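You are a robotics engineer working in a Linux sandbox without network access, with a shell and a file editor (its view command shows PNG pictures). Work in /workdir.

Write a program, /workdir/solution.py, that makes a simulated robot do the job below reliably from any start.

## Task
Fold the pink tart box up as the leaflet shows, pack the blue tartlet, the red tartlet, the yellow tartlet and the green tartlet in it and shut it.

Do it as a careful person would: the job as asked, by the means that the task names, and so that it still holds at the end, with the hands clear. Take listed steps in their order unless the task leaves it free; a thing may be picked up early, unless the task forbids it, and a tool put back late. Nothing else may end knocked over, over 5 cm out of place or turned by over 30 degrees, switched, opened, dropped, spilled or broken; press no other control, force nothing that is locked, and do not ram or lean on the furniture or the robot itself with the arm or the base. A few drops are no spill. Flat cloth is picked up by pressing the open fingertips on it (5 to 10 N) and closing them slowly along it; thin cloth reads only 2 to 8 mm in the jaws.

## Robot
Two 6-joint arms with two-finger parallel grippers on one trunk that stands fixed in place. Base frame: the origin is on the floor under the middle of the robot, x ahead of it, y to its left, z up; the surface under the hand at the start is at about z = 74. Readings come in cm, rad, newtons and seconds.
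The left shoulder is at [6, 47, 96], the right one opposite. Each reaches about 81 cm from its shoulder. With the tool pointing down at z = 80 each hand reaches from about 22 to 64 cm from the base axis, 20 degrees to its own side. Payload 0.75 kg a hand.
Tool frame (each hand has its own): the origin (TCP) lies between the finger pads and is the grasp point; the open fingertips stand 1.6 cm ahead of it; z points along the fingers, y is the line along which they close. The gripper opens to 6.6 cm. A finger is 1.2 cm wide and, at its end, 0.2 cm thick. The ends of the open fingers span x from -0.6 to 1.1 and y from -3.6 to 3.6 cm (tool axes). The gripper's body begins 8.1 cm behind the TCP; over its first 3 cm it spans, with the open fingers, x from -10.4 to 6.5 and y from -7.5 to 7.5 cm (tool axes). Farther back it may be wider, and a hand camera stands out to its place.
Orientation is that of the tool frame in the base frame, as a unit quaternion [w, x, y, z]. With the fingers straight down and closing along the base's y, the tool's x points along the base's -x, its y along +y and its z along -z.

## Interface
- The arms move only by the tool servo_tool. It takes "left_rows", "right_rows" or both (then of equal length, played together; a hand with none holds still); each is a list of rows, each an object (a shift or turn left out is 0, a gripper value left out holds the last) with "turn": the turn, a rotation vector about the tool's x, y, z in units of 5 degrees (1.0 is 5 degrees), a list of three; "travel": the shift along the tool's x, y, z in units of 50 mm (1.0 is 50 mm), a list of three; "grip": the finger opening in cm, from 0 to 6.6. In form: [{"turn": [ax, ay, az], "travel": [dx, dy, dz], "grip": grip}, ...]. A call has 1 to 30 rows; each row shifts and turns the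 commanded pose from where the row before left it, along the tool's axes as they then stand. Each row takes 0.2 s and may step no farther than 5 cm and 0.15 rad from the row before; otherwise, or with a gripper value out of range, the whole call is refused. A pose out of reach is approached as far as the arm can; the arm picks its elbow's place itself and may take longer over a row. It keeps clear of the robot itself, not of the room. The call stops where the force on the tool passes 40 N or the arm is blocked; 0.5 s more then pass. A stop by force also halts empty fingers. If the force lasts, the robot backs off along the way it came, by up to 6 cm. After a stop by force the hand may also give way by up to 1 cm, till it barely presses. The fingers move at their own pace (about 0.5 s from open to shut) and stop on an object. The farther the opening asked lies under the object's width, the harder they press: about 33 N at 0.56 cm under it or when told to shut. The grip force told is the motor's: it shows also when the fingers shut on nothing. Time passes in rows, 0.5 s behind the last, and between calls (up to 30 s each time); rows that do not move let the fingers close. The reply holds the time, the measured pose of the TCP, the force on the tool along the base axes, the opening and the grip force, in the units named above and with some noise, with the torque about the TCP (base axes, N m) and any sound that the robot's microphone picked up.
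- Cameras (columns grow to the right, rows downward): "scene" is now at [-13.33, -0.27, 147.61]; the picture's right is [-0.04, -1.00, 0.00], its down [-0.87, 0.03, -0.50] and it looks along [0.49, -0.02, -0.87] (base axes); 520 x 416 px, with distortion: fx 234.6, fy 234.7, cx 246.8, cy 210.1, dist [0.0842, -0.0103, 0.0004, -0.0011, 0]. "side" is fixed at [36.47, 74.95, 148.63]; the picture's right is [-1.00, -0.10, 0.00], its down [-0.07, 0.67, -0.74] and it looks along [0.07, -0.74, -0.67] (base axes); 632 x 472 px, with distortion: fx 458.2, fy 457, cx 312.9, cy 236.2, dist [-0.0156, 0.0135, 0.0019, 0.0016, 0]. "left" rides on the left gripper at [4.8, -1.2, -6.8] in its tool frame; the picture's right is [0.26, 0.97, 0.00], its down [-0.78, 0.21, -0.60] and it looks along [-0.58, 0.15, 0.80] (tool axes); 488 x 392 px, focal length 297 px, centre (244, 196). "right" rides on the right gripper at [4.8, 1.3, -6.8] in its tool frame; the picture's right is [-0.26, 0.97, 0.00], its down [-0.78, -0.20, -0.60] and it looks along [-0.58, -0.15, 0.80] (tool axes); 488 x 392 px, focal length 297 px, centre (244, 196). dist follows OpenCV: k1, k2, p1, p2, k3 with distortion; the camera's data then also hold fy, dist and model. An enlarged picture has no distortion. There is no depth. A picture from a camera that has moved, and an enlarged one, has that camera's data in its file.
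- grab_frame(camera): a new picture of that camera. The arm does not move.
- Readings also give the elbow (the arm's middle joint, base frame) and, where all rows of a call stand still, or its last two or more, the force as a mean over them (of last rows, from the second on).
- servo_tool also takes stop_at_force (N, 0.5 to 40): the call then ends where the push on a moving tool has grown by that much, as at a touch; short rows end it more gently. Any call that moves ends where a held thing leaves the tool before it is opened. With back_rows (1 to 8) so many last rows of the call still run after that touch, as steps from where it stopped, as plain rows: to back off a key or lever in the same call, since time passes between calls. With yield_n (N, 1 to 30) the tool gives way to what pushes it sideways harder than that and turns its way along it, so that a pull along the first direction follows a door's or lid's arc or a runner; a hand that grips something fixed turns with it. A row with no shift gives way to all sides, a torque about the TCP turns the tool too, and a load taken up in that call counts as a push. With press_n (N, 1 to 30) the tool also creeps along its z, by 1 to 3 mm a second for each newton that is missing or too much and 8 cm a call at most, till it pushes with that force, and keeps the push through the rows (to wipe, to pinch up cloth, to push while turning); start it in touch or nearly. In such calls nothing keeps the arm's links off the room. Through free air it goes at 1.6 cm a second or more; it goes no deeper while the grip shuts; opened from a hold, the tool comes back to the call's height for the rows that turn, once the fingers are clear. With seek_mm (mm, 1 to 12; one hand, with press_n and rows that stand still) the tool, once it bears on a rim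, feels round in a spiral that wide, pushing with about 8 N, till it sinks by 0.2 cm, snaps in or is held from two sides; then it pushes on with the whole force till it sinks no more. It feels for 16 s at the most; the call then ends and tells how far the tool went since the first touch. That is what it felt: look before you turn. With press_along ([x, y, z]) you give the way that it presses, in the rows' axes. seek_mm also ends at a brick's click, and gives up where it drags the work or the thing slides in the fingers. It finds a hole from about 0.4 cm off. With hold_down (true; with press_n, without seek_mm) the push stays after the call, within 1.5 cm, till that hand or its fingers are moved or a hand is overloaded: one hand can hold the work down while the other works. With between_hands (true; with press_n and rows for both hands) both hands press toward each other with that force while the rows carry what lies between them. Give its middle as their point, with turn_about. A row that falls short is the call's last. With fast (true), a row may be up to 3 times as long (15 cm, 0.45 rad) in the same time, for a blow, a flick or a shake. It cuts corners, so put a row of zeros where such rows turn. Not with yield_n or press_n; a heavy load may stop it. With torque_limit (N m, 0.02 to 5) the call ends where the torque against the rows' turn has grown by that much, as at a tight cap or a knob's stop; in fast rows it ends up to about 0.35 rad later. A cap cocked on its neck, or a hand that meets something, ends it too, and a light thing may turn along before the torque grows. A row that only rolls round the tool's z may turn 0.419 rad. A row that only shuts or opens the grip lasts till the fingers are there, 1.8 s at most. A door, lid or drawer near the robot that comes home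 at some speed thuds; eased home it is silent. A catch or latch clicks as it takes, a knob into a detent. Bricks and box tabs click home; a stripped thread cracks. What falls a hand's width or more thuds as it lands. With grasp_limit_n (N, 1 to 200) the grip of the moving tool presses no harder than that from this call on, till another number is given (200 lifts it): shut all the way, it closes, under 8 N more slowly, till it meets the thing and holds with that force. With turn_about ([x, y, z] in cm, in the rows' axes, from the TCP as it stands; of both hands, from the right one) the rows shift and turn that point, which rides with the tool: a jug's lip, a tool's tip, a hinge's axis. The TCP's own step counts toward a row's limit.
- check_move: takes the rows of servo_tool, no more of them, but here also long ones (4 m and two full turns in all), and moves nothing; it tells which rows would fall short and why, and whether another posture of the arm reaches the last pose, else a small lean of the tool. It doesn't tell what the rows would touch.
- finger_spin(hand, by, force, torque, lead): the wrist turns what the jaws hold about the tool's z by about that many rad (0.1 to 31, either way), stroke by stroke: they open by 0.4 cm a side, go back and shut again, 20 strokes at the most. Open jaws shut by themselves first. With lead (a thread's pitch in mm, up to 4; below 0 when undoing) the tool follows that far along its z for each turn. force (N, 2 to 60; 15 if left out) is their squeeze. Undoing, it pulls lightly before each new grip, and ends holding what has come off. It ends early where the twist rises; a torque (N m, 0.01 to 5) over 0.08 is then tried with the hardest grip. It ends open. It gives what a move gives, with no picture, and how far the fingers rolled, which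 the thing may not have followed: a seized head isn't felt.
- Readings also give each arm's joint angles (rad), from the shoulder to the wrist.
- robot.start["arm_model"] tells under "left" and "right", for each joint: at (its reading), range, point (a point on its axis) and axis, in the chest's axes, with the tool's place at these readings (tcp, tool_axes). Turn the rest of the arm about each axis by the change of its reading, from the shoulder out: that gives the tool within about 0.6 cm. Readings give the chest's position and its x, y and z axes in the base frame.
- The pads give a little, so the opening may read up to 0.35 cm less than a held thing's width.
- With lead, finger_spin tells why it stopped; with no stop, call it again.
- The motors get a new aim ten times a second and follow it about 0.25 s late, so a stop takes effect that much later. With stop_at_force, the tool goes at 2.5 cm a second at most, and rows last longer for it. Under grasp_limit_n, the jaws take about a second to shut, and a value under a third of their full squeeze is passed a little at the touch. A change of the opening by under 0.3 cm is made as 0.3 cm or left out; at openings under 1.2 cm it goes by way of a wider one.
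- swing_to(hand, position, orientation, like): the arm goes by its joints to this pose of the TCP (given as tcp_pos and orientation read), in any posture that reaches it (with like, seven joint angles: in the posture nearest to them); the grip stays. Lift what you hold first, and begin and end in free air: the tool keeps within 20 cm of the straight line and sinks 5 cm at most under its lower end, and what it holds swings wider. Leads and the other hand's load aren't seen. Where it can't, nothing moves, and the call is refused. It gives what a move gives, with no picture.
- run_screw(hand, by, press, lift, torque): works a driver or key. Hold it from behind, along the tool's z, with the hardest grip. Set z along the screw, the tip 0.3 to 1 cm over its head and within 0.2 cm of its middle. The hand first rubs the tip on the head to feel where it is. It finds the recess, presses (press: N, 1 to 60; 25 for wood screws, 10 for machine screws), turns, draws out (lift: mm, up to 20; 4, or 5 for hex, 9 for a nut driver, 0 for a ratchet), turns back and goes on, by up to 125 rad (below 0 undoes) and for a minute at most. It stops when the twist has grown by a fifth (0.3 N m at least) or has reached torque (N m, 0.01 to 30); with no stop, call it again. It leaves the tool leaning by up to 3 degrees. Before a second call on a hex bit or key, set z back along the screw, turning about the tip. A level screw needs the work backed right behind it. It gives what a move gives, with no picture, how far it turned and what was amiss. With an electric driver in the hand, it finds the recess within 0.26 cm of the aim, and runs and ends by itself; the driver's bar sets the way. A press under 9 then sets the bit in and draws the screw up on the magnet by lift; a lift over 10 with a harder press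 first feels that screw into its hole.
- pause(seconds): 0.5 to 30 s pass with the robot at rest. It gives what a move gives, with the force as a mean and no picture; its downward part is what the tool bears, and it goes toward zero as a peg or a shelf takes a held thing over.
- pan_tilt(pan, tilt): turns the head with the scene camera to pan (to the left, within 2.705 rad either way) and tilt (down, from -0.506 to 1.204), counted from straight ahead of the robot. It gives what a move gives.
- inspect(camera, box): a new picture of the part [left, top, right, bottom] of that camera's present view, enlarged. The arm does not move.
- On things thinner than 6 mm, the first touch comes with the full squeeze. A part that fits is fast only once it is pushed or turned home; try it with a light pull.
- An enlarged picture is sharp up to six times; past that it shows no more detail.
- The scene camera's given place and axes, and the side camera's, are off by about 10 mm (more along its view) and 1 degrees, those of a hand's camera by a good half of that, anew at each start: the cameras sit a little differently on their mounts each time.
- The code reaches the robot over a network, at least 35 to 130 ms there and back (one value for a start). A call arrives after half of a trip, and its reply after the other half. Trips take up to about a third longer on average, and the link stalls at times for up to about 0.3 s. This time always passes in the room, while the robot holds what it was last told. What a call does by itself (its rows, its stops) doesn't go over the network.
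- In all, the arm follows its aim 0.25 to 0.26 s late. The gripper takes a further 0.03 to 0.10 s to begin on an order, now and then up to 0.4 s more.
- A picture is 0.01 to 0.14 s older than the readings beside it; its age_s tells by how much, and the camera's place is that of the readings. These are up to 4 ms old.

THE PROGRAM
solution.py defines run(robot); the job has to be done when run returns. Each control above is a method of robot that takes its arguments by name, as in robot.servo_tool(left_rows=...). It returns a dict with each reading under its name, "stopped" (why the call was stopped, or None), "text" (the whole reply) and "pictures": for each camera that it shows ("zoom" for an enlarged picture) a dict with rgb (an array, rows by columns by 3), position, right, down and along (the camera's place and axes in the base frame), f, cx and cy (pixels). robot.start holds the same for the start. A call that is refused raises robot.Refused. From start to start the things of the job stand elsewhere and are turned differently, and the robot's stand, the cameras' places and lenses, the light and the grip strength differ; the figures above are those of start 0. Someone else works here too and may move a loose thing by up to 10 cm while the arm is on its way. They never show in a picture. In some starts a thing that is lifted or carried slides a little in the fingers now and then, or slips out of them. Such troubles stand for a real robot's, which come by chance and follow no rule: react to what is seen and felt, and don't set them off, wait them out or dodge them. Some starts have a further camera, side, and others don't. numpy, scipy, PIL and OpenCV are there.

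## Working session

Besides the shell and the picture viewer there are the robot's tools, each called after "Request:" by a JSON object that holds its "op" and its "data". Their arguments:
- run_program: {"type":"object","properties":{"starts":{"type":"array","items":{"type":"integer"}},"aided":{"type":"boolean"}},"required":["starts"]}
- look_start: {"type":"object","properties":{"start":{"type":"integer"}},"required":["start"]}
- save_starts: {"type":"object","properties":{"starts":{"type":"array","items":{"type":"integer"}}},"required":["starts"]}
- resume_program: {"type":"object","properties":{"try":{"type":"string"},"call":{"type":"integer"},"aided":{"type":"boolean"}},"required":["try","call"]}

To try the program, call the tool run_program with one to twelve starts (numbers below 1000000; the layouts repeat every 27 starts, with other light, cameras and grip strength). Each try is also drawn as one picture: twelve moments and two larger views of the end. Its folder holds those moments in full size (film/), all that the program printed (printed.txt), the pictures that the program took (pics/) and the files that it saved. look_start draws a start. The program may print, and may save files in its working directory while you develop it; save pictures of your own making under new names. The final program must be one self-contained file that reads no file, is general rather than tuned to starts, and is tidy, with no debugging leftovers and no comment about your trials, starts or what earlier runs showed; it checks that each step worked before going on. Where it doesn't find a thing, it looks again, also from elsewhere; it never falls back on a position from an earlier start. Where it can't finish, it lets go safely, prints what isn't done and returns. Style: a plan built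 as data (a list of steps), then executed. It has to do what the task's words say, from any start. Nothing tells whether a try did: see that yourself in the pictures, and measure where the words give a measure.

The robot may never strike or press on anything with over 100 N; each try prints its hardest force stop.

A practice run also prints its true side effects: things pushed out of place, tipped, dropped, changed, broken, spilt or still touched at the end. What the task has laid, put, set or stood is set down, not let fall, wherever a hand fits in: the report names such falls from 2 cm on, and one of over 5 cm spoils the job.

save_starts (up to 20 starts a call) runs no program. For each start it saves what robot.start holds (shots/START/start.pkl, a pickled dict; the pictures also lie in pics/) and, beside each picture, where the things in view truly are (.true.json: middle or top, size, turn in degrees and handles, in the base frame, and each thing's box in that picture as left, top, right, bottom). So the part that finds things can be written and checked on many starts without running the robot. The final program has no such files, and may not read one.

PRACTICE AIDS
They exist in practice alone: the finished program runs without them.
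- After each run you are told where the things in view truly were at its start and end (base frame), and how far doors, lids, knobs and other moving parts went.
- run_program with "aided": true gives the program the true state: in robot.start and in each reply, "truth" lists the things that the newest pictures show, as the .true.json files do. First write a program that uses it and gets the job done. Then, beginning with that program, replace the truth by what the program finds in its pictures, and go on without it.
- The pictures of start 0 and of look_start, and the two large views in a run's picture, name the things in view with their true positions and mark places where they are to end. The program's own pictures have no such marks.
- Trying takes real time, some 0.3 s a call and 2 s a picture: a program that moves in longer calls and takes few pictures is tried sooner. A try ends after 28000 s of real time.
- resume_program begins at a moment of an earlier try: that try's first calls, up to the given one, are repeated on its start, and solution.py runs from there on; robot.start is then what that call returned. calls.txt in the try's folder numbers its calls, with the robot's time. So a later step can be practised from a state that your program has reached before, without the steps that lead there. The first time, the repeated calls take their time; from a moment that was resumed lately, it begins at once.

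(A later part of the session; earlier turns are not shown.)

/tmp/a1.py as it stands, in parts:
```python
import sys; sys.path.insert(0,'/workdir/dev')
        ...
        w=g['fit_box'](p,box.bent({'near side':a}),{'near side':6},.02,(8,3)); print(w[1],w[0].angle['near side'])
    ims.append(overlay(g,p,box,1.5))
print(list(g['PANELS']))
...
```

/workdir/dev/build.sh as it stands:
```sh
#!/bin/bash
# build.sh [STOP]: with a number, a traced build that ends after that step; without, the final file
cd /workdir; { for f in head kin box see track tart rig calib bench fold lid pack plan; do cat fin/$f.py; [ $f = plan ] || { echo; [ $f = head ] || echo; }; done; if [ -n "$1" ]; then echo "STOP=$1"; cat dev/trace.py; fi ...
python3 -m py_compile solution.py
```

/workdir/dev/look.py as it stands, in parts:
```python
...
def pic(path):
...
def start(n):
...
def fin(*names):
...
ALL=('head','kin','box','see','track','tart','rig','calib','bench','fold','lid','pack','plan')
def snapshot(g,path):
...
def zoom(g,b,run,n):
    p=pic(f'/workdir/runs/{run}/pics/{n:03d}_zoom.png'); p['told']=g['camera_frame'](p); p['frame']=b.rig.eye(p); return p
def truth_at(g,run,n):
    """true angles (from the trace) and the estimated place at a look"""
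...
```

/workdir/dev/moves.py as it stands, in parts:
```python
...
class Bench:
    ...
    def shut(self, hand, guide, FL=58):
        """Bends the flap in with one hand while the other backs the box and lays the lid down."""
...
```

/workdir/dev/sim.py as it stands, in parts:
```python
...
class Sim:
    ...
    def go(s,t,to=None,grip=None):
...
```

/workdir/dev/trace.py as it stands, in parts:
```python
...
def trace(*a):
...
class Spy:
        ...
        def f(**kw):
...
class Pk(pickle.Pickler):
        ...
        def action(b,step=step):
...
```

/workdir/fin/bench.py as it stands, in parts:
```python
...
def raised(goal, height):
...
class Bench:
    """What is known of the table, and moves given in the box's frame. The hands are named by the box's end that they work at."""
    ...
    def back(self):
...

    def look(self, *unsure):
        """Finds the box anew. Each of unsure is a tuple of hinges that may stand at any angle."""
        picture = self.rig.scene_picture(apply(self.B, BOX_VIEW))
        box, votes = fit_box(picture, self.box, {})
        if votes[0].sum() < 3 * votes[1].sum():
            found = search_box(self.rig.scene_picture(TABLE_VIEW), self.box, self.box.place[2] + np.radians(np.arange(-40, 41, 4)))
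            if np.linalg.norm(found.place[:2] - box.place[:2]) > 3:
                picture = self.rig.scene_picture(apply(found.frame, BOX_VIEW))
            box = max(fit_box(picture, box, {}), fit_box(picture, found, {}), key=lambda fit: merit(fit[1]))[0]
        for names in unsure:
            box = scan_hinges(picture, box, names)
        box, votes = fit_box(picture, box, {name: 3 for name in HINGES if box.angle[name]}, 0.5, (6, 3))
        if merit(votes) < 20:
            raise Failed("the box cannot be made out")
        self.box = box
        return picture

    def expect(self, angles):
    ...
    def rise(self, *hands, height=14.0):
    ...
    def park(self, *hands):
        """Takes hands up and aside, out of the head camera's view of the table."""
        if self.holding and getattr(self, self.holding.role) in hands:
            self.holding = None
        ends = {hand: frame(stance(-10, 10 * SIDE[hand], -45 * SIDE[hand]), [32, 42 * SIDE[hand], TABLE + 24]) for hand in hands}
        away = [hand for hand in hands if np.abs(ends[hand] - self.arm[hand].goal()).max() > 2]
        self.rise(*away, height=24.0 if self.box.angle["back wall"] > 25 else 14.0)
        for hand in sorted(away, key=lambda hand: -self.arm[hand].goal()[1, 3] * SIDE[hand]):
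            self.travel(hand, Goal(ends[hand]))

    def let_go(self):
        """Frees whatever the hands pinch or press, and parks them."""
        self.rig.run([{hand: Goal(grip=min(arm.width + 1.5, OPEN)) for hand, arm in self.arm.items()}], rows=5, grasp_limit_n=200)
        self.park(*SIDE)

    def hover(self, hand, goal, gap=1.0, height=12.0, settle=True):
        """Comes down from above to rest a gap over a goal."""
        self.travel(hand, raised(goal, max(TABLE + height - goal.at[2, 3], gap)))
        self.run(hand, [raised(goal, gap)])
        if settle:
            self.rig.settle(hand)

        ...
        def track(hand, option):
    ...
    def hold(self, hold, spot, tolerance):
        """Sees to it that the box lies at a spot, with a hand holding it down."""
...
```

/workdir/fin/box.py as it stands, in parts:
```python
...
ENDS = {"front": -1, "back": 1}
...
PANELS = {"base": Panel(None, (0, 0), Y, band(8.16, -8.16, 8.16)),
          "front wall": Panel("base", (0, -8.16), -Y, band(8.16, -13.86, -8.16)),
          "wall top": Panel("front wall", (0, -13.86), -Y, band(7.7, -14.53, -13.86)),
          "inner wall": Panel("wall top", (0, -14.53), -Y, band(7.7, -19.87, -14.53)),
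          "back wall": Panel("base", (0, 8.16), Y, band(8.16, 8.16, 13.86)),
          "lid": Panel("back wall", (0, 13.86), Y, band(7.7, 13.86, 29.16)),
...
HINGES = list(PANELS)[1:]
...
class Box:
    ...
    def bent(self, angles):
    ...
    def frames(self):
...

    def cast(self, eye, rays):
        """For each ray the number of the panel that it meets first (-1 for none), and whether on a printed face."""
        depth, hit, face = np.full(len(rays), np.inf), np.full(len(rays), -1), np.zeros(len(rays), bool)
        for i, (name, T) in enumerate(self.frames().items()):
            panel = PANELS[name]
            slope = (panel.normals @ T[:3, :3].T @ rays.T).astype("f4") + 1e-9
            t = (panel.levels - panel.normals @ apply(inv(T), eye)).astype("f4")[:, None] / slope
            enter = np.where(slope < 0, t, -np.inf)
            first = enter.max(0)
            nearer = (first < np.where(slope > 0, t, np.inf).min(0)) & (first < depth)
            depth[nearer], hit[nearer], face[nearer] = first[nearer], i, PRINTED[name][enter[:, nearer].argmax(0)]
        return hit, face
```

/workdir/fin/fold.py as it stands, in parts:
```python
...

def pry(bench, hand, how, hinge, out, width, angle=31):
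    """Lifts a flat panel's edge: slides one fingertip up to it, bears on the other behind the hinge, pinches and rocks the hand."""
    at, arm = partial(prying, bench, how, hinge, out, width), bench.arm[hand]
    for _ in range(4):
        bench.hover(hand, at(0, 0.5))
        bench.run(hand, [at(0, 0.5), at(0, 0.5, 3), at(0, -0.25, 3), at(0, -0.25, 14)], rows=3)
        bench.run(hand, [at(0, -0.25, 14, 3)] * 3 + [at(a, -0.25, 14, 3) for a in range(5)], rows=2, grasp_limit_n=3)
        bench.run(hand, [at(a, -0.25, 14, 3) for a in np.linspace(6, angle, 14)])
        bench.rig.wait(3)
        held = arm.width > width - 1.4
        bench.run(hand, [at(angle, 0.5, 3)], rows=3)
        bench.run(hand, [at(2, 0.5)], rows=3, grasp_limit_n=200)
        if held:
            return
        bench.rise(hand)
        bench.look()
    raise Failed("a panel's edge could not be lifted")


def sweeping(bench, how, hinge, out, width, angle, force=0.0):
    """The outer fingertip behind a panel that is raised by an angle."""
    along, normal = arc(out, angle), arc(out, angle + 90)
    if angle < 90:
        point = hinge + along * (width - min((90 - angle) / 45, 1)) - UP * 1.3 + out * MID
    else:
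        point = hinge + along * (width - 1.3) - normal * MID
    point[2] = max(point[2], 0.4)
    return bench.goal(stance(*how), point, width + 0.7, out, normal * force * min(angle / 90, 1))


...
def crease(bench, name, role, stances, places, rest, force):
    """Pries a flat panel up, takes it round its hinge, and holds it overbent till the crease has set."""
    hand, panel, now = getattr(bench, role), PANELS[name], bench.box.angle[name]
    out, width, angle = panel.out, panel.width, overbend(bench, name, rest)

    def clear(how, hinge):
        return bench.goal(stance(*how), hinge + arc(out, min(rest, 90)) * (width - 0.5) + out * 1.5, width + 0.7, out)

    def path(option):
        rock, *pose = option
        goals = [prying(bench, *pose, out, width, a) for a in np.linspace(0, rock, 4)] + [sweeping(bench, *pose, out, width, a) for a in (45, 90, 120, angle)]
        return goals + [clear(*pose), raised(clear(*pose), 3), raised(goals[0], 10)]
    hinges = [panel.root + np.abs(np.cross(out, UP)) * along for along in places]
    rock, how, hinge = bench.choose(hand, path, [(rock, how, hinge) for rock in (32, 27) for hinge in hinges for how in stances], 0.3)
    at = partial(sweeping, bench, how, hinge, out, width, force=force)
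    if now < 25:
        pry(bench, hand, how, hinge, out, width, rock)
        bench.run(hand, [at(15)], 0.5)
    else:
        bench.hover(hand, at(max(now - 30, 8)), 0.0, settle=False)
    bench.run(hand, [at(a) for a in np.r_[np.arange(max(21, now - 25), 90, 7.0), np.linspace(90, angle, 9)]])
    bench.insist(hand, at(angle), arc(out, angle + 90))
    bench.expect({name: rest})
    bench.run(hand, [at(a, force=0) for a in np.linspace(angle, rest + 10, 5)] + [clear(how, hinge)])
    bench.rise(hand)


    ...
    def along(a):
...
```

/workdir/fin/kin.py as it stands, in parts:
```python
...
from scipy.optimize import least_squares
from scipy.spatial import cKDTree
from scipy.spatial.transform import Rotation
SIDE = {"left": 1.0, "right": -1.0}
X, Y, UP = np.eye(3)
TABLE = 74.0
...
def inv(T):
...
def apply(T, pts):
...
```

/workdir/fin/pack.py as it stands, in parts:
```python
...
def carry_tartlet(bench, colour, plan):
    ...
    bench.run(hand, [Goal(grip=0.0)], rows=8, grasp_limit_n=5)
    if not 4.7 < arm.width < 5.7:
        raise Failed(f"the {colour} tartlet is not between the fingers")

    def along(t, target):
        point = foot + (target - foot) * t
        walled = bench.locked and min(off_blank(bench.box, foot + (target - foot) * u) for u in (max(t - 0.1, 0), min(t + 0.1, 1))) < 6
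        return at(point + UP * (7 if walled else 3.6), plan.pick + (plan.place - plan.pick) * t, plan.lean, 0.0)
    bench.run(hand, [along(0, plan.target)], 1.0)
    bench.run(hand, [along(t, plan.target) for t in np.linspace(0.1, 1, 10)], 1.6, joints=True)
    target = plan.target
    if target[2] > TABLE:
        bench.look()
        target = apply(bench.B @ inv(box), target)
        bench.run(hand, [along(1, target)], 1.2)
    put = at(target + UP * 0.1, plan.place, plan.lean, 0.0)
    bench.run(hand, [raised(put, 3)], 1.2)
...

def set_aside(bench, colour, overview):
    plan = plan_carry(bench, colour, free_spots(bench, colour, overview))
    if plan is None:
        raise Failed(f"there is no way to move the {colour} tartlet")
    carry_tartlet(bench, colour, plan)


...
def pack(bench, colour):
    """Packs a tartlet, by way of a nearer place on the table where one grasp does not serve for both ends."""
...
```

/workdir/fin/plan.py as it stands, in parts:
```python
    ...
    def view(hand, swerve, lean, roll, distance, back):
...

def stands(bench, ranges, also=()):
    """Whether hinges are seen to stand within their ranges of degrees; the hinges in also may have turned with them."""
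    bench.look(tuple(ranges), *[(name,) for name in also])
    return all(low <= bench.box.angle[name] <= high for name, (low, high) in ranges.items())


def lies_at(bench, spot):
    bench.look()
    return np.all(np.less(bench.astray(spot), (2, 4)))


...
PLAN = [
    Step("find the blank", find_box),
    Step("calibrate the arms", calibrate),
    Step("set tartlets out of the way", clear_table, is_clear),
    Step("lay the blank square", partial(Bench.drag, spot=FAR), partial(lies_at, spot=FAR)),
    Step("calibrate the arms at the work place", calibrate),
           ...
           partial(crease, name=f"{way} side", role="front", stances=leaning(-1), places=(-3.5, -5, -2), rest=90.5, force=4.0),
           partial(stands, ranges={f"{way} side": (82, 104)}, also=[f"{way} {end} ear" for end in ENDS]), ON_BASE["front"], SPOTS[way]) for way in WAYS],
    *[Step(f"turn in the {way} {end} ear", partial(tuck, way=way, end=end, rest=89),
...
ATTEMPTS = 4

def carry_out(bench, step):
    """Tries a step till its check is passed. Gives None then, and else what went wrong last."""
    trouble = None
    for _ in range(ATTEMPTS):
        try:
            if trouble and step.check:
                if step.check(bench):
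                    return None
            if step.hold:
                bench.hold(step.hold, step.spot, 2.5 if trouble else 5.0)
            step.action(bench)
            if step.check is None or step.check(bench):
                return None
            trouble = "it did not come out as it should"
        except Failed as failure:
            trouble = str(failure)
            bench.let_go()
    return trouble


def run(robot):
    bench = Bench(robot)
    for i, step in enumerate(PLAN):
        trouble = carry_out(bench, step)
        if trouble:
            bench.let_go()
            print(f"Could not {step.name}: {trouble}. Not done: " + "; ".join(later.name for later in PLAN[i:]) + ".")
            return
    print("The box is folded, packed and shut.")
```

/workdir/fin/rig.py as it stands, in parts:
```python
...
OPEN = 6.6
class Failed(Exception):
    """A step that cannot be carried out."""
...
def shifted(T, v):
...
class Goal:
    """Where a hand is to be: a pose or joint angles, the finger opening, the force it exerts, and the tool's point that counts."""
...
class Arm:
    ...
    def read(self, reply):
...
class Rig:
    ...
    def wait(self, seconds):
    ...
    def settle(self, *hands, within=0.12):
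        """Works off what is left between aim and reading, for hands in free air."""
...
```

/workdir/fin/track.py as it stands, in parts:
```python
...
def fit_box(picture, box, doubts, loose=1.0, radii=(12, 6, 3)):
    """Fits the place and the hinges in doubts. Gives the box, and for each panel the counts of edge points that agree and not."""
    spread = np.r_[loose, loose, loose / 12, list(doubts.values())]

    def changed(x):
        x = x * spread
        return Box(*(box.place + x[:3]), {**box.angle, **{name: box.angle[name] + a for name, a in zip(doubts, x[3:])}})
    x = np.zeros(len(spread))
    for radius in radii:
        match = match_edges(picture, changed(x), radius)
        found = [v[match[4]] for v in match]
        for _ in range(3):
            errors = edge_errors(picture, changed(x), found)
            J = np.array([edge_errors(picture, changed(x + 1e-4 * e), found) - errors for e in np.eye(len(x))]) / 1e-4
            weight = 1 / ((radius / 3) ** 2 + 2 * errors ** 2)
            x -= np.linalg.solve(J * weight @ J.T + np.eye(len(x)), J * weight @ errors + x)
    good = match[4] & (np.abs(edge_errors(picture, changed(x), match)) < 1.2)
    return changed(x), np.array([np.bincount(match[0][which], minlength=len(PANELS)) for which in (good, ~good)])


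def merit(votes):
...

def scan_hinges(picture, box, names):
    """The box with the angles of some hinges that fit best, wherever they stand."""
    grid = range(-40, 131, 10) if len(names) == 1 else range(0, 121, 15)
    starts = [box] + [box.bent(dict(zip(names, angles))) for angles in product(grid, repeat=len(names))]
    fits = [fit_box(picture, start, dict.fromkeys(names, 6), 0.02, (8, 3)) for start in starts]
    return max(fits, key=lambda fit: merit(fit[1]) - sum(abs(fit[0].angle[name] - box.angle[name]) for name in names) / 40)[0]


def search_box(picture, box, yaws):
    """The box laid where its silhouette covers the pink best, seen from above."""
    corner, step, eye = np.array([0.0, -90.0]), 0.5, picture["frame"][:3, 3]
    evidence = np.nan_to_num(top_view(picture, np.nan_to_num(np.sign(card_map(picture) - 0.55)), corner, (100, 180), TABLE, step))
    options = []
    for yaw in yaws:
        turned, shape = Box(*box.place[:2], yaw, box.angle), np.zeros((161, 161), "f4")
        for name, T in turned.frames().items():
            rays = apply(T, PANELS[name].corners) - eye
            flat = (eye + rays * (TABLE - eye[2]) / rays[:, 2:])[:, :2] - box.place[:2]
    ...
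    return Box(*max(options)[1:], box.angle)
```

```bash
cd /workdir && python3 - <<'EOF'
s=open('/workdir/dev/look.py').read()
s=s.replace("""    p=pic(f'/workdir/runs/{run}/pics/{n:03d}_zoom.png');""","""    calls=[int(l.split()[0]) for l in open(f'/workdir/runs/{run}/calls.txt') if 'inspect' in l]; files=sorted(glob.glob(f'/workdir/runs/{run}/pics/*_zoom.png'),key=lambda f:int(f.split('/')[-1].split('_')[0]))
    p=pic(files[calls.index(n)-len(calls)]);""")
open('/workdir/dev/look.py','w').write(s)
EOF
grep -c inspect runs/050_start25/calls.txt; ls runs/050_start25/pics/*zoom.png | wc -l; python3 /tmp/a1.py
```

```text
55
55
050_start25 {'far side': 90.0, 'near side': 88.0, 'far front ear': -22.0, 'far back ear': -22.0, 'near front ear': -18.0, 'near back ear': -18.0}
[[ 2  0  0 26  0  5 35  4 33  0  0 17 15  3 29]
 [ 1  2  3 10  1  2  2  0  9  0  0  2  2  2  0]]
[[27  1  0 25  2  5 35  4 70  0  0  2 11  5 28]
 [ 0  9  0 10  7  1  2  0  0  0  0  0  2  0  1]] 58.57101962450281
050_start26 {'far side': 94.0, 'near side': 93.0, 'far front ear': -39.0, 'far back ear': -39.0, 'near front ear': -34.0, 'near back ear': -34.0}
[[ 2  1  1 31  1  6 37  9 26  0  0 16 15  7 29]
 [ 0  0  0  8  1  1  0  0  2  0  0  1  2  2  0]]
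[[27  1  0 29  2  6 37  8 58  0  0  2  2  7 29]
 [ 0  9  0 10  7  1  0  0  7  0  0 12  5  2  0]] 54.83464425046549
050_start11 {'far side': 92.0, 'near side': 92.0, 'far front ear': -35.0, 'far back ear': -35.0, 'near front ear': -38.0, 'near back ear': -38.0}
[[ 0  2  0 26  1  4 35  4 26  0  0 17  9  6 26]
 [ 1  1  0 14  1  1  2  0  2  0  0  1  1  1  0]]
[[27  1  0 28  0  4 36  4 66  0  0  0  6  5 26]
 [ 0  9  0 13  7  1  1  0  4  0  0  2  3  1  0]] 55.77889210784185
050_start20 {'far side': 93.0, 'near side': 84.0, 'far front ear': -38.0, 'far back ear': -38.0, 'near front ear': -7.0, 'near back ear': -7.0}
[[ 2  0  1 21  0  4 37  5 30  0  0 13 15 15 29]
 [ 0  0  1  7  0  2  0  0  5  0  0  4  4  0  0]]
[[27  5  0 21  5  5 37  5 61  0  0 17 12 15 28]
 [ 0  5  0  5  4  1  0  0  1  0  0  6  5  0  1]] 56.5393617506513
['base', 'front wall', 'wall top', 'inner wall', 'back wall', 'lid', 'flap', 'far side', 'near side', 'far front ear', 'far back ear', 'near front ear', 'near back ear', 'far wing', 'near wing']
```

View /workdir/pics/t.png

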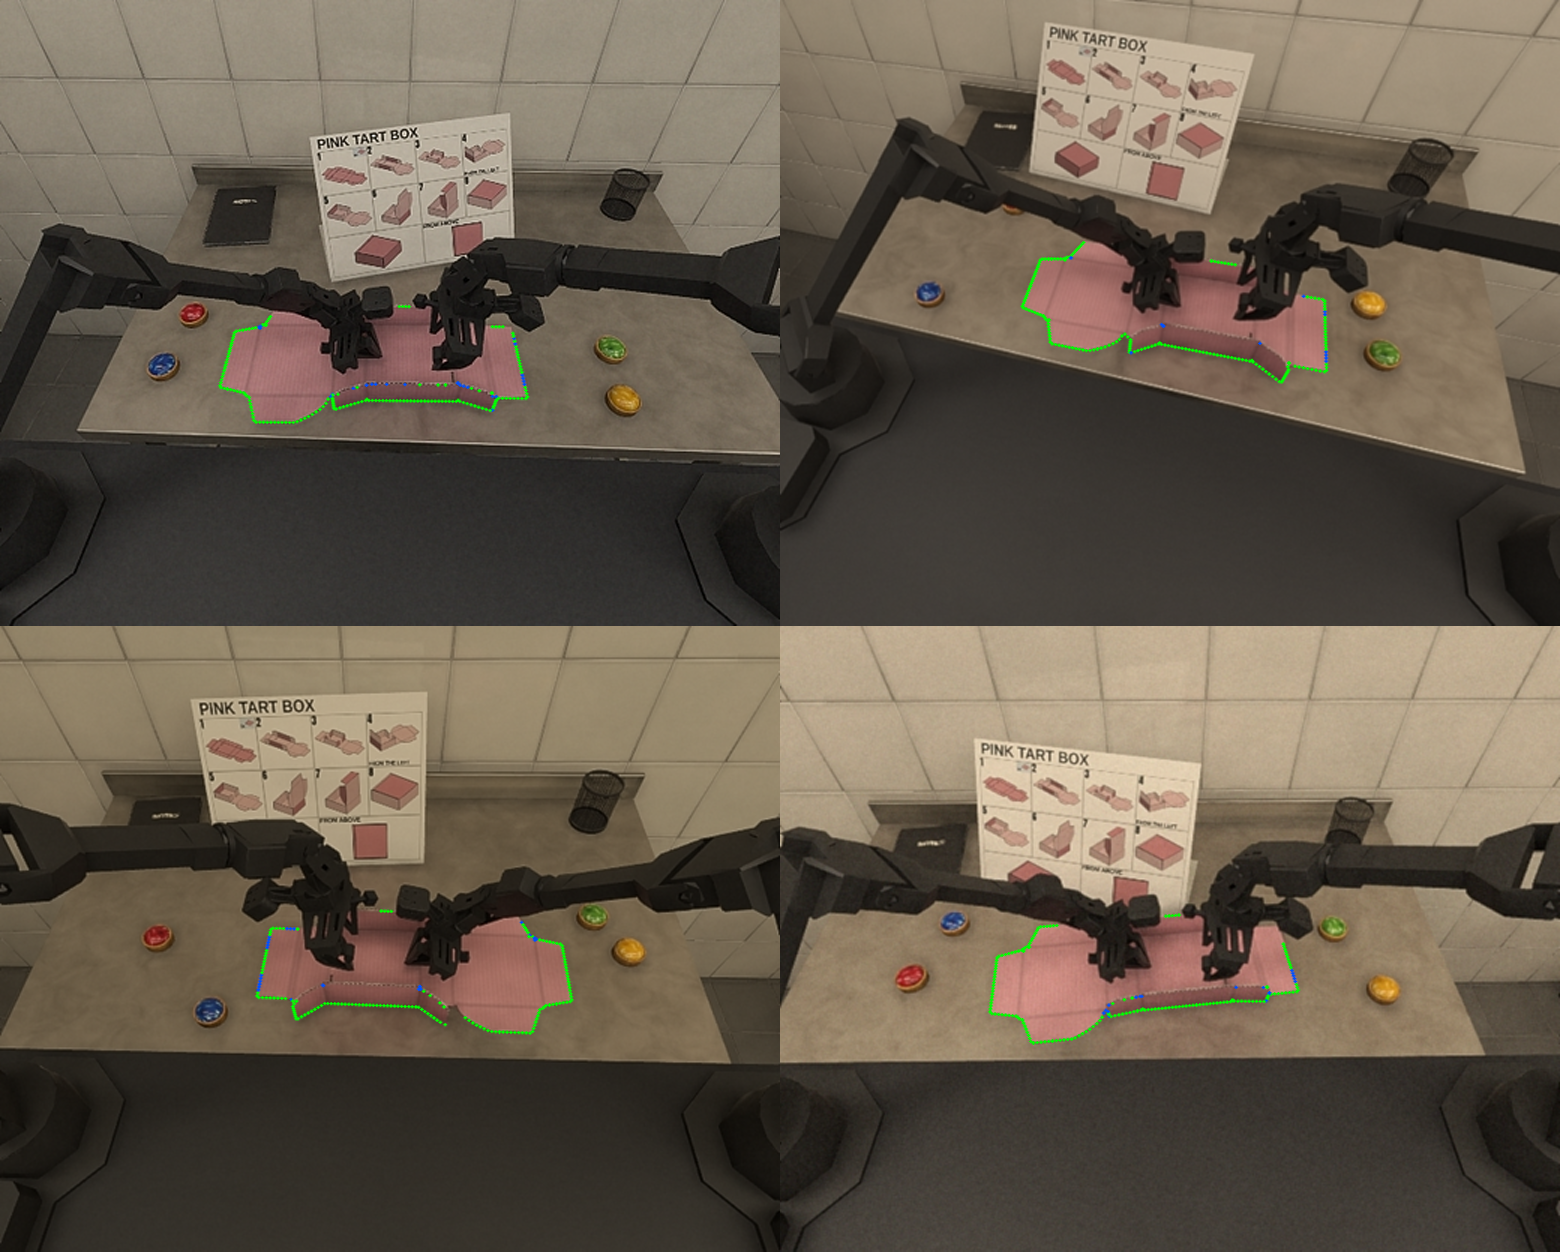

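```bash
cd /workdir && python3 - <<'EOF'
s=open('/workdir/dev/look.py').read()
s=s.replace("""    p=pic(files[calls.index(n)-len(calls)]);""","""    i=calls.index(n)-len(calls); p=pic(files[i])
    if p['f']<520: p=pic(files[i-1])
    pass;""")
open('/workdir/dev/look.py','w').write(s)
EOF
sed -i 's/overlay(g,p,box,1.5))/overlay(g,p,box,1.5)[150:520]); print(p["f"])/' /tmp/a1.py; python3 /tmp/a1.py
```

```text
050_start25 {'far side': 90.0, 'near side': 88.0, 'far front ear': -22.0, 'far back ear': -22.0, 'near front ear': -18.0, 'near back ear': -18.0}
[[ 0  0  1 28  0  6 36  5 51  0  0 25 22  5 29]
 [ 0  0  0 13  0  1  0  0  1  0  0  0  3  0  0]]
[[27  0  0 30  1  6 36  5 64  0  0  0  8  5 29]
 [ 0 10  0 10  8  0  0  0  3  0  0  0  6  0  0]] 59.199233437572246
703.5
050_start26 {'far side': 94.0, 'near side': 93.0, 'far front ear': -39.0, 'far back ear': -39.0, 'near front ear': -34.0, 'near back ear': -34.0}
[[ 1  0  0 12  3  5 36  6 53  0  0 25 25  8 29]
 [ 0  0  0  1  0  1  0  4  0  0  0  0  0  0  0]]
[[27  0  0 13  1  6 36 10 55  0  0  1  0  8 29]
 [ 0 10  0  0  8  0  0  0  7  0  0 22 14  0  0]] 55.76847412874271
735.0
050_start11 {'far side': 92.0, 'near side': 92.0, 'far front ear': -35.0, 'far back ear': -35.0, 'near front ear': -38.0, 'near back ear': -38.0}
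[[ 0  2  0 28  2  5 36  4 52  0  0 24 23  7 29]
 [ 1  1  0 13  1  1  0  6  2  0  0  1  2  0  0]]
[[27  2  0 28  2  5 36  8 62  0  0  0  5  7 29]
 [ 0  9  0 13  7  1  0  2  6  0  0 20  2  0  0]] 56.68999103474449
730.5
050_start20 {'far side': 93.0, 'near side': 84.0, 'far front ear': -38.0, 'far back ear': -38.0, 'near front ear': -7.0, 'near back ear': -7.0}
[[ 0  0  0 21  0  5 36  2 52  0  0 21 21 14 29]
 [ 0  0  1 13  0  2  0  4  1  0  0  2  1  0  0]]
[[27  3  0 22  3  5 36  6 61  0  0 10  4 14 29]
 [ 0  7  0 11  6  1  0  0  0  0  0  3 13  0  0]] 57.24569194468205
720.9
['base', 'front wall', 'wall top', 'inner wall', 'back wall', 'lid', 'flap', 'far side', 'near side', 'far front ear', 'far back ear', 'near front ear', 'near back ear', 'far wing', 'near wing']
```

View /workdir/pics/t.png

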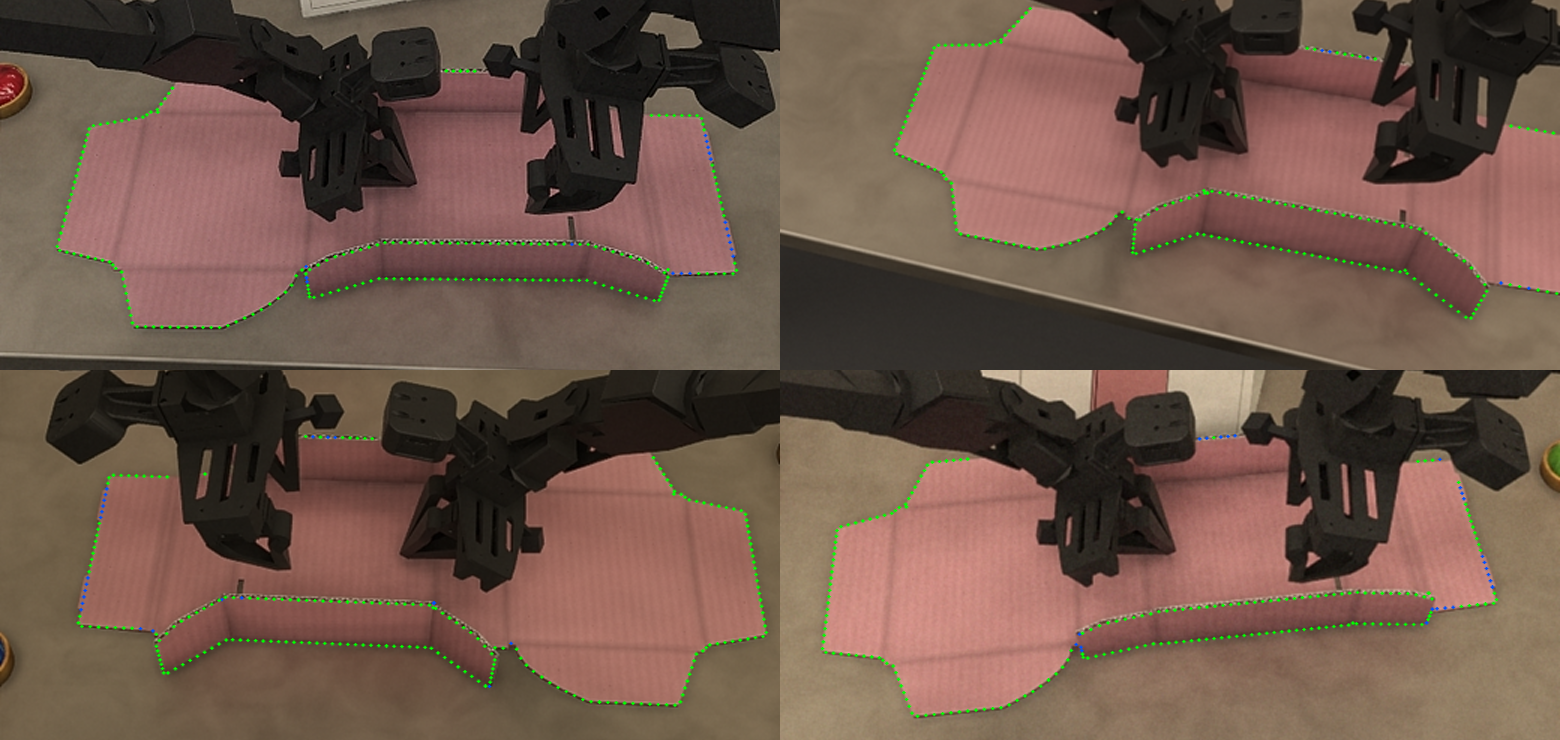

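```bash
cd /workdir && python3 - <<'EOF'
s=open('fin/track.py').read()
s=s.replace("""    return changed(x), np.array([np.bincount(match[0][which], minlength=len(PANELS)) for which in (good, ~good)])""",
"""    share = 1 / np.clip(1 - cdist(match[2], match[2]) / 5, 0, 1).sum(1)
    return changed(x), np.array([np.bincount(match[0], share * which, len(PANELS)) for which in (good, ~good)])""")
s=s.replace("for each panel the counts of edge points that agree and not.","for each panel how much of its edges agrees and how much not.")
open('fin/track.py','w').write(s)
s=open('fin/head.py').read()
print(repr(s))
EOF
head -12 fin/kin.py; cat > /tmp/a2.py <<'EOF'
import sys,re,time; sys.path.insert(0,'/workdir/dev')
from look import *
g=fin(*ALL)
short={{'lid':'lid','flap':'flap','front wall':'frw'}.get(k) or ''.join(w[0] for w in k.split()):k for k in g['HINGES']}
for run in sys.argv[1:]:
    b=snapshot(g,f'/workdir/runs/{run}/s06.pkl'); last=None
    for l in open(f'/workdir/runs/{run}/trace.txt'):
        m=re.match(r'#(\d+) look \S+ v\S+ (?:err \S+)? ((?:\w+=\S+ ?)+)',l)
        if not m: continue
        n=int(m[1]); names=[short[k] for k in re.findall(r'(\w+)=',m[2])]
        place,ang=truth_at(g,run,n)
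        if ang==last: continue
        last=ang
        if run=='050_start6' and n>290:
            if 'far wing' in names and n<400: continue
            if n>330: ang.update({'front wall':90,'far wing':ang['far wing'] if n>440 else 0})
        p=zoom(g,b,run,n); out=[]
        for guess in (0,1):
            a=dict(ang)
            for k in names: a[k]=(-30 if 'ear' in k and len(names)>1 else 90)*guess
            box=g['fit_box'](p,g['Box'](*place,a),{})[0]
            for k in names: box=g['scan_hinges'](p,box,(k,))
            box,v=g['fit_box'](p,box,{k:3 for k in g['HINGES'] if box.angle[k]},.5,(6,3))
            out.append([round(box.angle[k]) for k in names])
        print(run,n,names[0],[ang[k] for k in names],*out,v.sum(1))
EOF
sed -i 's/^from scipy.spatial import cKDTree/from scipy.spatial import cKDTree\nfrom scipy.spatial.distance import cdist/' fin/kin.py; (python3 /tmp/a2.py 050_start25 050_start26 050_start11 050_start20 > /tmp/o1 &  python3 /tmp/a2.py 050_start6 > /tmp/o2; wait); cat /tmp/o1 /tmp/o2
```

```text
'"""Folds the pink tart box up, packs four tartlets in it and shuts it. Lengths are in cm, forces in N."""\n'
from collections import namedtuple
from functools import partial
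from itertools import product

import cv2
import numpy as np
from numpy.lib.stride_tricks import sliding_window_view
from scipy.ndimage import gaussian_filter1d, map_coordinates
from scipy.optimize import least_squares
from scipy.spatial import cKDTree
from scipy.spatial.transform import Rotation

050_start25 159 far side [90.0, -22.0, -22.0] [91, -21, 0] [-14, 18, -30] [177.75  40.87]
050_start25 181 near side [88.0, -18.0, -18.0] [88, -18, -18] [117, -30, -28] [139.02  28.79]
050_start25 198 near side [97.0, -45.0, -45.0] [97, -46, -44] [97, -46, -44] [191.23  15.05]
050_start25 218 near side [97.0, -45.0, -45.0] [97, -46, -45] [97, -46, -44] [275.53  18.53]
050_start26 195 far side [94.0, -39.0, -39.0] [-13, 15, 0] [95, -39, -30] [173.18  22.18]
050_start26 229 near side [93.0, -34.0, -34.0] [93, -34, -33] [93, -34, -33] [179.76   2.58]
050_start26 248 near side [97.0, -45.0, -45.0] [97, -45, -44] [97, -45, -45] [270.58   6.36]
050_start11 139 far side [92.0, -35.0, -35.0] [93, -35, 0] [93, -34, -30] [184.98  32.56]
050_start11 177 near side [92.0, -38.0, -38.0] [93, -38, -37] [93, -38, -37] [195.68  12.87]
050_start11 195 near side [95.0, -43.0, -43.0] [96, -44, -43] [96, -44, -43] [195.96  13.28]
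050_start20 189 far side [94.0, -38.0, -38.0] [95, -38, 0] [-21, 39, -30] [114.53  42.81]
050_start20 215 near side [84.0, -7.0, -7.0] [85, -7, -6] [135, -30, -29] [143.82  11.2 ]
050_start20 262 near side [86.0, -15.0, -15.0] [87, -14, -14] [121, -30, -28] [221.22  28.67]
050_start20 309 near side [97.0, -45.0, -45.0] [98, -46, -44] [98, -46, -44] [195.39  14.21]
050_start6 178 far side [88.0, -17.0, -17.0] [90, -16, 0] [90, -16, -30] [187.14  24.91]
050_start6 202 near side [87.0, -12.0, -12.0] [87, -12, -12] [126, -30, -30] [139.3   20.61]
050_start6 220 far front ear [93.0] [94] [94] [216.51  15.08]
050_start6 238 near front ear [94.0] [95] [94] [191.81  19.07]
050_start6 264 far back ear [92.0] [93] [93] [220.46  18.04]
050_start6 280 near back ear [93.0] [92] [92] [187.53  14.15]
050_start6 414 far wing [0] [1] [1] [227.62   1.7 ]
050_start6 471 far wing [96.0] [96] [96] [125.66   3.69]
050_start6 562 near wing [1.0] [0] [0] [224.77   5.12]
050_start6 629 near wing [0.0] [-1] [0] [227.15   2.36]
050_start6 687 near wing [0.0] [0] [0] [227.61   2.79]
050_start6 721 near wing [92.0] [94] [94] [138.64   3.6 ]
```

```bash
cd /workdir && python3 - <<'EOF'
s=open('fin/track.py').read()
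a=s.index('def scan_hinges'); b=s.index('def search_box')
s=s[:a]+'''def scan_hinges(picture, box, names):
    """The box with the angles of some hinges that fit best, wherever they stand. A side's ears may be bent back."""
    grid = range(-40, 131, 10) if len(names) == 1 else range(0, 121, 15)
    ears = tuple(name for name in HINGES if name.endswith("ear") and PANELS[name].parent in names)
    starts = [box] + [box.bent({**dict(zip(names, angles)), **dict.fromkeys(ears, back)})
                      for angles in product(grid, repeat=len(names)) for back in ((-5, -22, -40) if ears else [0])]
    fits = [fit_box(picture, start, dict.fromkeys(names + ears, 6), 0.02, (8, 3)) for start in starts if start is box or start.lowest() > TABLE - 0.7]
    return max(fits, key=lambda fit: merit(fit[1]) - sum(abs(fit[0].angle[name] - box.angle[name]) for name in names) / 60)[0]


'''+s[b:]
open('fin/track.py','w').write(s)
s=open('fin/box.py').read()
s=s.replace('''    def cast(self''','''    def lowest(self):
        return min(apply(T, PANELS[name].corners)[:, 2].min() for name, T in self.frames().items())

    def cast(self''')
open('fin/box.py','w').write(s)
EOF
sed -i "s/for k in names: box=g\['scan_hinges'\](p,box,(k,))/box=g['scan_hinges'](p,box,(names[0],))/" /tmp/a2.py; time (python3 /tmp/a2.py 050_start25 050_start26 050_start11 > /tmp/o1 &  python3 /tmp/a2.py  050_start20 050_start6 > /tmp/o2; wait); cat /tmp/o1 /tmp/o2
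```

```text
050_start25 159 far side [90.0, -22.0, -22.0] [91, -21, -22] [91, -21, -22] [188.83  28.52]
050_start25 181 near side [88.0, -18.0, -18.0] [89, -19, -18] [89, -19, -18] [187.9   12.55]
050_start25 198 near side [97.0, -45.0, -45.0] [97, -46, -44] [97, -46, -44] [191.31  15.12]
050_start25 218 near side [97.0, -45.0, -45.0] [97, -46, -44] [97, -46, -44] [275.31  18.72]
050_start26 195 far side [94.0, -39.0, -39.0] [95, -39, -40] [95, -39, -40] [171.93  17.96]
050_start26 229 near side [93.0, -34.0, -34.0] [93, -35, -33] [93, -34, -33] [180.6    1.58]
050_start26 248 near side [97.0, -45.0, -45.0] [98, -45, -44] [98, -46, -45] [271.83   5.28]
050_start11 139 far side [92.0, -35.0, -35.0] [93, -35, -22] [93, -35, -40] [183.25  37.67]
050_start11 177 near side [92.0, -38.0, -38.0] [93, -38, -37] [93, -38, -36] [195.84  12.9 ]
050_start11 195 near side [95.0, -43.0, -43.0] [96, -44, -43] [96, -44, -43] [195.04  14.25]
050_start20 189 far side [94.0, -38.0, -38.0] [94, -38, -40] [95, -38, -40] [116.95  38.94]
050_start20 215 near side [84.0, -7.0, -7.0] [85, -7, -6] [85, -7, -6] [186.42  10.73]
050_start20 262 near side [86.0, -15.0, -15.0] [87, -15, -14] [87, -15, -14] [270.71  14.27]
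050_start20 309 near side [97.0, -45.0, -45.0] [98, -46, -43] [98, -46, -44] [197.02  13.06]
050_start6 178 far side [88.0, -17.0, -17.0] [89, -16, -5] [90, -16, -22] [185.28  25.11]
050_start6 202 near side [87.0, -12.0, -12.0] [87, -12, -12] [87, -12, -12] [183.3   13.42]
050_start6 220 far front ear [93.0] [94] [94] [216.51  15.08]
050_start6 238 near front ear [94.0] [95] [94] [191.81  19.07]
050_start6 264 far back ear [92.0] [93] [93] [220.46  18.04]
050_start6 280 near back ear [93.0] [92] [92] [187.53  14.15]
050_start6 414 far wing [0] [1] [1] [227.52   1.75]
050_start6 471 far wing [96.0] [96] [96] [125.66   3.69]
050_start6 562 near wing [1.0] [0] [0] [225.3    4.67]
050_start6 629 near wing [0.0] [-1] [0] [227.15   2.36]
050_start6 687 near wing [0.0] [-1] [0] [227.61   2.79]
050_start6 721 near wing [92.0] [94] [94] [138.64   3.6 ]
real	1m6.930s
user	2m12.602s
sys	0m0.248s
```

```bash
cd /workdir && grep -B7 -A3 "^#189" runs/051_start7/trace.txt | cut -c1-170; echo; grep -n "pry_test" runs/051_start6/trace.txt | sed -n '1,22p' | cut -c1-170
```

```text
#184 pry_test:1760<action:1739<carry_ou  L -11.3,-3.2,0.3 e-1.0,-0.1,0.1 g6.60 P14 F26 |  
#185 pry_test:1761<action:1739<carry_ou  L -10.9,-3.2,0.4 e-0.6,-0.1,0.0 g5.58 P14 F23 | ns=4 
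#186 pry_test:1762<action:1739<carry_ou  L -10.8,-3.2,1.1 e-0.6,-0.1,-0.0 g5.54 P14 F24 | ns=15 
#187 pry_test:1763<action:1739<carry_ou  L -9.9,-3.1,1.3 e0.0,-0.0,-0.7 g3.61 P14 F16 | ns=0 
#188 pry_test:1764<action:1739<carry_ou  |  
   #189 servo_tool ['stopped in row 3 (left hand): the force on the tool passed its limit at 40 N (the readings are from after the stop); the commanded pose is now the me
   FAILED a move was stopped: stopped in row 3 (left hand): the force on the tool passed its limit at 40 N (the readings are from after the stop); the commanded pose is n
#189 pry_test:1765<action:1739<carry_ou  L -10.8,-2.9,2.1 e0.0,0.0,0.0 g6.47 P0 F5 | fw=1 box=40.0,4.7,180 
#190 let_go:872<carry_out:1629<<module>  L -10.8,-3.0,2.1 e0.0,-0.1,0.0 g6.54 P0 F7 R 0.7,5.6,0.9 e0.0,0.0,0.0 g1.46 P0 F7 | fw=0 box=40.0,4.6,180 
#191 rise:844<park:866<let_go:873<carry  L -10.9,-3.1,12.7 e-0.1,-0.1,0.1 g6.56 P0 F4 R 0.3,5.7,12.7 e-0.4,0.1,-0.1 g1.46 P0 F4 |  
#192 travel:858<park:868<let_go:873<car  L -7.3,-37.0,23.2 e-0.2,0.1,0.7 g6.56 P0 F6 |  

126:#137 travel:858<hover:877<pry_test:1759  R 11.1,-2.9,10.3 e0.0,0.2,-0.2 g6.60 P0 F2 |  
127:#138 hover:878<pry_test:1759<action:173  R 11.0,-2.9,0.9 e-0.0,0.2,-0.3 g6.60 P0 F4 |  
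128:#139 settle:645<hover:880<pry_test:1759  R 10.8,-3.2,0.0 e-0.3,-0.1,-1.2 g6.60 P0 F18 |  
129:#140 settle:645<hover:880<pry_test:1759  R 11.3,-2.9,1.6 e0.3,0.1,0.4 g6.60 P0 F7 |  
130:#141 settle:645<hover:880<pry_test:1759  R 11.2,-3.0,1.4 e0.1,0.1,0.2 g6.60 P0 F17 |  
131:#142 pry_test:1760<action:1739<carry_ou  R 10.4,-3.4,-0.1 e0.1,-0.3,-0.3 g6.60 P14 F21 | box=39.8,-4.1,1 
132:#143 pry_test:1761<action:1739<carry_ou  R 10.4,-3.8,0.1 e0.0,-0.8,-0.4 g6.15 P14 F20 | fs=3 box=39.6,-4.2,0 
133:#144 pry_test:1762<action:1739<carry_ou  R 10.2,-4.1,0.7 e-0.0,-1.1,-0.4 g5.68 P14 F19 | fs=15 box=39.4,-4.3,-1 
134:#145 pry_test:1763<action:1739<carry_ou  R 9.1,-4.3,0.9 e-0.8,-1.2,-1.0 g3.53 P14 F12 | fs=0 box=39.3,-4.3,-1 
135:#146 pry_test:1764<action:1739<carry_ou  |  
136:#147 pry_test:1765<action:1739<carry_ou  R 10.4,-3.6,1.8 e-0.2,-0.5,-0.2 g6.57 P3 F9 |  
137:#148 pry_test:1765<action:1739<carry_ou  R 11.3,-3.0,0.8 e0.3,0.0,0.4 g6.57 P0 F13 |  
138:#149 rise:844<pry_test:1766<action:1739  R 11.6,-3.2,13.2 e0.5,-0.2,0.8 g6.57 P0 F5 |  
141:#151 travel:858<hover:877<pry_test:1759  R 11.3,-3.3,10.4 e0.2,-0.3,-0.1 g6.57 P0 F17 |  
142:#152 hover:878<pry_test:1759<action:173  R 11.2,-3.3,1.6 e0.2,-0.2,0.4 g6.57 P0 F4 |  
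143:#153 settle:645<hover:880<pry_test:1759  R 11.0,-3.1,1.1 e-0.1,-0.0,-0.1 g6.57 P0 F4 |  
144:#154 settle:645<hover:880<pry_test:1759  R 10.9,-3.0,1.0 e-0.1,0.1,-0.2 g6.57 P0 F10 |  
145:#155 settle:645<hover:880<pry_test:1759  R 11.0,-3.0,1.2 e-0.0,0.1,-0.0 g6.57 P0 F13 |  
146:#156 pry_test:1760<action:1739<carry_ou  R 10.5,-3.3,-0.0 e0.1,-0.2,-0.2 g6.60 P16 F21 |  
147:#157 pry_test:1761<action:1739<carry_ou  R 10.4,-3.6,0.1 e0.0,-0.5,-0.4 g6.30 P16 F18 | fs=3 box=39.1,-4.4,-2 
148:#158 pry_test:1762<action:1739<carry_ou  R 10.1,-3.9,0.7 e-0.1,-0.8,-0.4 g5.94 P16 F18 | fs=16 box=38.9,-4.5,-4 
149:#159 pry_test:1763<action:1739<carry_ou  R 8.9,-4.0,1.1 e-1.0,-0.9,-0.8 g3.79 P16 F7 | fs=8 box=38.8,-4.5,-4 
```

```bash
cd /workdir && python3 - <<'EOF'
s=open('fin/fold.py').read()
a=s.index('def pry('); b=s.index('def sweeping')
s=s[:a]+'''def pry(bench, hand, how, hinge, out, width, angle=31):
    """Lifts a flat panel's edge: slides one fingertip up to it, bears on the other behind the hinge, and rocks the hand with a growing pinch."""
    at, arm = partial(prying, bench, how, hinge, out, width), bench.arm[hand]
    down = 15 if out[0] > 0 else 13
    for _ in range(3):
        bench.hover(hand, at(0, 0.5))
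        bench.run(hand, [at(0, 0.5), at(0, 0.5, 3), at(0, -0.25, 3), at(0, -0.25, down)], rows=3)
        for pinch, angles in ((3.5, [0] * 6 + [*np.linspace(0.5, 4, 8)]), (5.5, np.linspace(5, 11, 5)), (7.5, np.linspace(13, angle, 10))):
            bench.run(hand, [at(a, -0.25, down, 3) for a in angles], grasp_limit_n=pinch)
        bench.rig.wait(3)
        held, eased = arm.width > width - 1.4, min(arm.width + 0.4, OPEN)
        bench.run(hand, [Goal(grip=eased, push=arm.push), Goal(grip=eased, push=-UP * 2), at(angle, 0.5, 2)], rows=3)
        bench.run(hand, [at(2, 0.5)], rows=3, grasp_limit_n=200)
        if held:
            return
        bench.rise(hand)
        bench.look()
    raise Failed("a panel's edge could not be lifted")


'''+s[b:]
s=s.replace("""        pry(bench, hand, how, hinge, out, width, rock)
        bench.run(hand, [at(15)], 0.5)""","""        pry(bench, hand, how, hinge, out, width, rock)
        bench.expect({name: 13})
        bench.look()
        bench.run(hand, [at(15)], 0.5)""")
s=s.replace("for hinge in hinges for how in stances], 0.3)","for hinge in hinges for how in stances], 0.5)")
open('fin/fold.py','w').write(s)

s=open('fin/plan.py').read()
a=s.index('def stands'); b=s.index('def lies_at')
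s=s[:a]+'''def stands(bench, ranges):
    """Whether hinges are seen to stand within their ranges of degrees, if need be with the free hands out of the view."""
    for hands in ([], [hand for hand in SIDE if not bench.holds(hand)]):
        bench.park(*hands)
        bench.look(tuple(ranges))
        if all(low <= bench.box.angle[name] <= high for name, (low, high) in ranges.items()):
            return True
    return False


'''+s[b:]
s=s.replace(""", also=[f"{way} {end} ear" for end in ENDS])""",")")
a=s.index('def carry_out')
s=s[:a]+'''def carry_out(bench, step):
    """Tries a step till its check is passed. Gives None then, and else what went wrong last."""
    trouble = None
    for _ in range(ATTEMPTS):
        try:
            if trouble and step.check and step.check(bench):
                return None
            if step.hold:
                bench.hold(step.hold, step.spot, 2.5 if trouble else 5.0)
            step.action(bench)
            if step.check is None or step.check(bench):
                return None
            trouble = "it did not come out as it should"
        except (Failed, ValueError, np.linalg.LinAlgError, bench.rig.robot.Refused) as failure:
            trouble = str(failure)
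            bench.let_go()
    return trouble


def run(robot):
    bench = Bench(robot)
    for i, step in enumerate(PLAN):
        trouble = carry_out(bench, step)
        if trouble:
            bench.let_go()
            print(f"Could not {step.name}: {trouble}. Not done: " + "; ".join(later.name for later in PLAN[i:]) + ".")
            return
    print("The box is folded, packed and shut.")
'''
open('fin/plan.py','w').write(s)

s=open('fin/bench.py').read()
s=s.replace('''    def look(self, *unsure):''','''    def holds(self, hand):
        return self.holding is not None and getattr(self, self.holding.role) == hand

    def look(self, *unsure):''')
s=s.replace("""        if self.holding and getattr(self, self.holding.role) in hands:
""","""        if any(map(self.holds, hands)):
""")
a=s.index('    def let_go'); b=s.index('    def hover')
s=s[:a]+'''    def let_go(self):
        """Frees whatever the hands pinch or press, and parks them as far as they will go."""
        self.holding = None
        opening = [{hand: Goal(grip=min(arm.width + 1.5, OPEN)) for hand, arm in self.arm.items()}]
        for move in [partial(self.rig.run, opening, rows=5, grasp_limit_n=200)] + [partial(self.park, *SIDE)] * 3:
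            with suppress(Failed):
                move()

'''+s[b:]
open('fin/bench.py','w').write(s)
s=open('fin/kin.py').read()
s=s.replace("from functools import partial","from contextlib import suppress\nfrom functools import partial")
open('fin/kin.py','w').write(s)

s=open('fin/pack.py').read()
a=s.index("    bench.run(hand, [along(0, plan.target)], 1.0)"); b=s.index("def set_aside")
s=s[:a]+'''
    def set_down(put):
        bench.run(hand, [raised(put, 3)], 1.2)
        rig.settle(hand)
        bench.run(hand, [put], 0.5)
        bench.run(hand, [Goal(grip=5.85)] * 3)
        bench.run(hand, [Goal(shifted(put.at, UP * 8))], 1.5, grasp_limit_n=200)
        bench.park(hand)
    try:
        target = plan.target
        bench.run(hand, [along(0, target)], 1.0)
        bench.run(hand, [along(t, target) for t in np.linspace(0.1, 1, 10)], 1.6, joints=True)
        if target[2] > TABLE:
            bench.look()
            target = apply(bench.B @ inv(box), target)
            bench.run(hand, [along(1, target)], 1.2)
    except Failed:
        if arm.width > 4.5:
            bench.rise(hand, height=9.5)
            bench.run(hand, [raised(at(foot, plan.pick, plan.lean, 0.0), 7)], 1.6, joints=True)
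            set_down(at(foot + UP * 0.1, plan.pick, plan.lean, 0.0))
        raise
    set_down(at(target + UP * 0.1, plan.place, plan.lean, 0.0))


'''+s[b:]
open('fin/pack.py','w').write(s)
EOF
grep -n "def rise" -A6 fin/bench.py; dev/build.sh 99 && time K=0.011 LOAD=.1 NOEW=1 BOX="(39.8,-4,1.5)" python3 dev/sim.py 25 2>&1 | tail -30 | cut -c1-200
```

```text
137:    def rise(self, *hands, height=14.0):
138-        poses = {hand: self.arm[hand].goal() for hand in hands}
139-        stage = {hand: Goal(shifted(T, UP * (TABLE + height - T[2, 3]))) for hand, T in poses.items() if T[2, 3] < TABLE + height - 0.5}
140-        if stage:
141-            self.rig.run([stage], 3.0)
142-
143-    def travel(self, hand, goal):
0 #1 t7 start  39.8,-4.0,86 
1 #5 t7 skip  39.8,-4.0,86 
   plan blue [40.7 36.2] 0.95 left 0 0 0 [41. 41.] 0s
   plan red [49.4 30.6] 0.92 left 0 0 0 [51. 37.] 0s
2 #6 t50 ets out of the way  39.8,-4.0,86 
   FAILED the left hand has no room @ choose:845<w_choose:1726<drag:953<
   no room [array([ 1.3,  2.9, 15. , 20. ,  7.3,  2.8, -8.2, 10.4]), array([ 1.2,  2.9, 15. ,  9.5,  8.4,  2.8, -7. , 11. ]), array([ 1.2,  2.9, 15. ,  9.5,  8.4,  2.8, -7.9,  8.9])]
   again 
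   FAILED the left hand has no room @ choose:845<w_choose:1726<drag:953<
   no room [array([ 1.3,  2.9, 15. , 20. ,  7.3,  2.8, -8.2, 10.4]), array([ 1.2,  2.9, 15. ,  9.5,  8.4,  2.8, -7. , 11. ]), array([ 1.2,  2.9, 15. ,  9.5,  8.4,  2.8, -7.9,  8.9])]
   again 
   FAILED the left hand has no room @ choose:845<w_choose:1726<drag:953<
   no room [array([ 1.3,  2.9, 15. , 20. ,  7.3,  2.8, -8.2, 10.4]), array([ 1.2,  2.9, 15. ,  9.5,  8.4,  2.8, -7. , 11. ]), array([ 1.2,  2.9, 15. ,  9.5,  8.4,  2.8, -7.9,  8.9])]
   again 
   FAILED the left hand has no room @ choose:845<w_choose:1726<drag:953<
   no room [array([ 1.3,  2.9, 15. , 20. ,  7.3,  2.8, -8.2, 10.4]), array([ 1.2,  2.9, 15. ,  9.5,  8.4,  2.8, -7. , 11. ]), array([ 1.2,  2.9, 15. ,  9.5,  8.4,  2.8, -7.9,  8.9])]
3 #38 t100 y the blank square x4 39.8,-4.0,86 the left hand has no room
== sim 25 time 101 calls 68 pics 0 real 11
real	0m11.731s
user	0m11.708s
sys	0m0.084s
```

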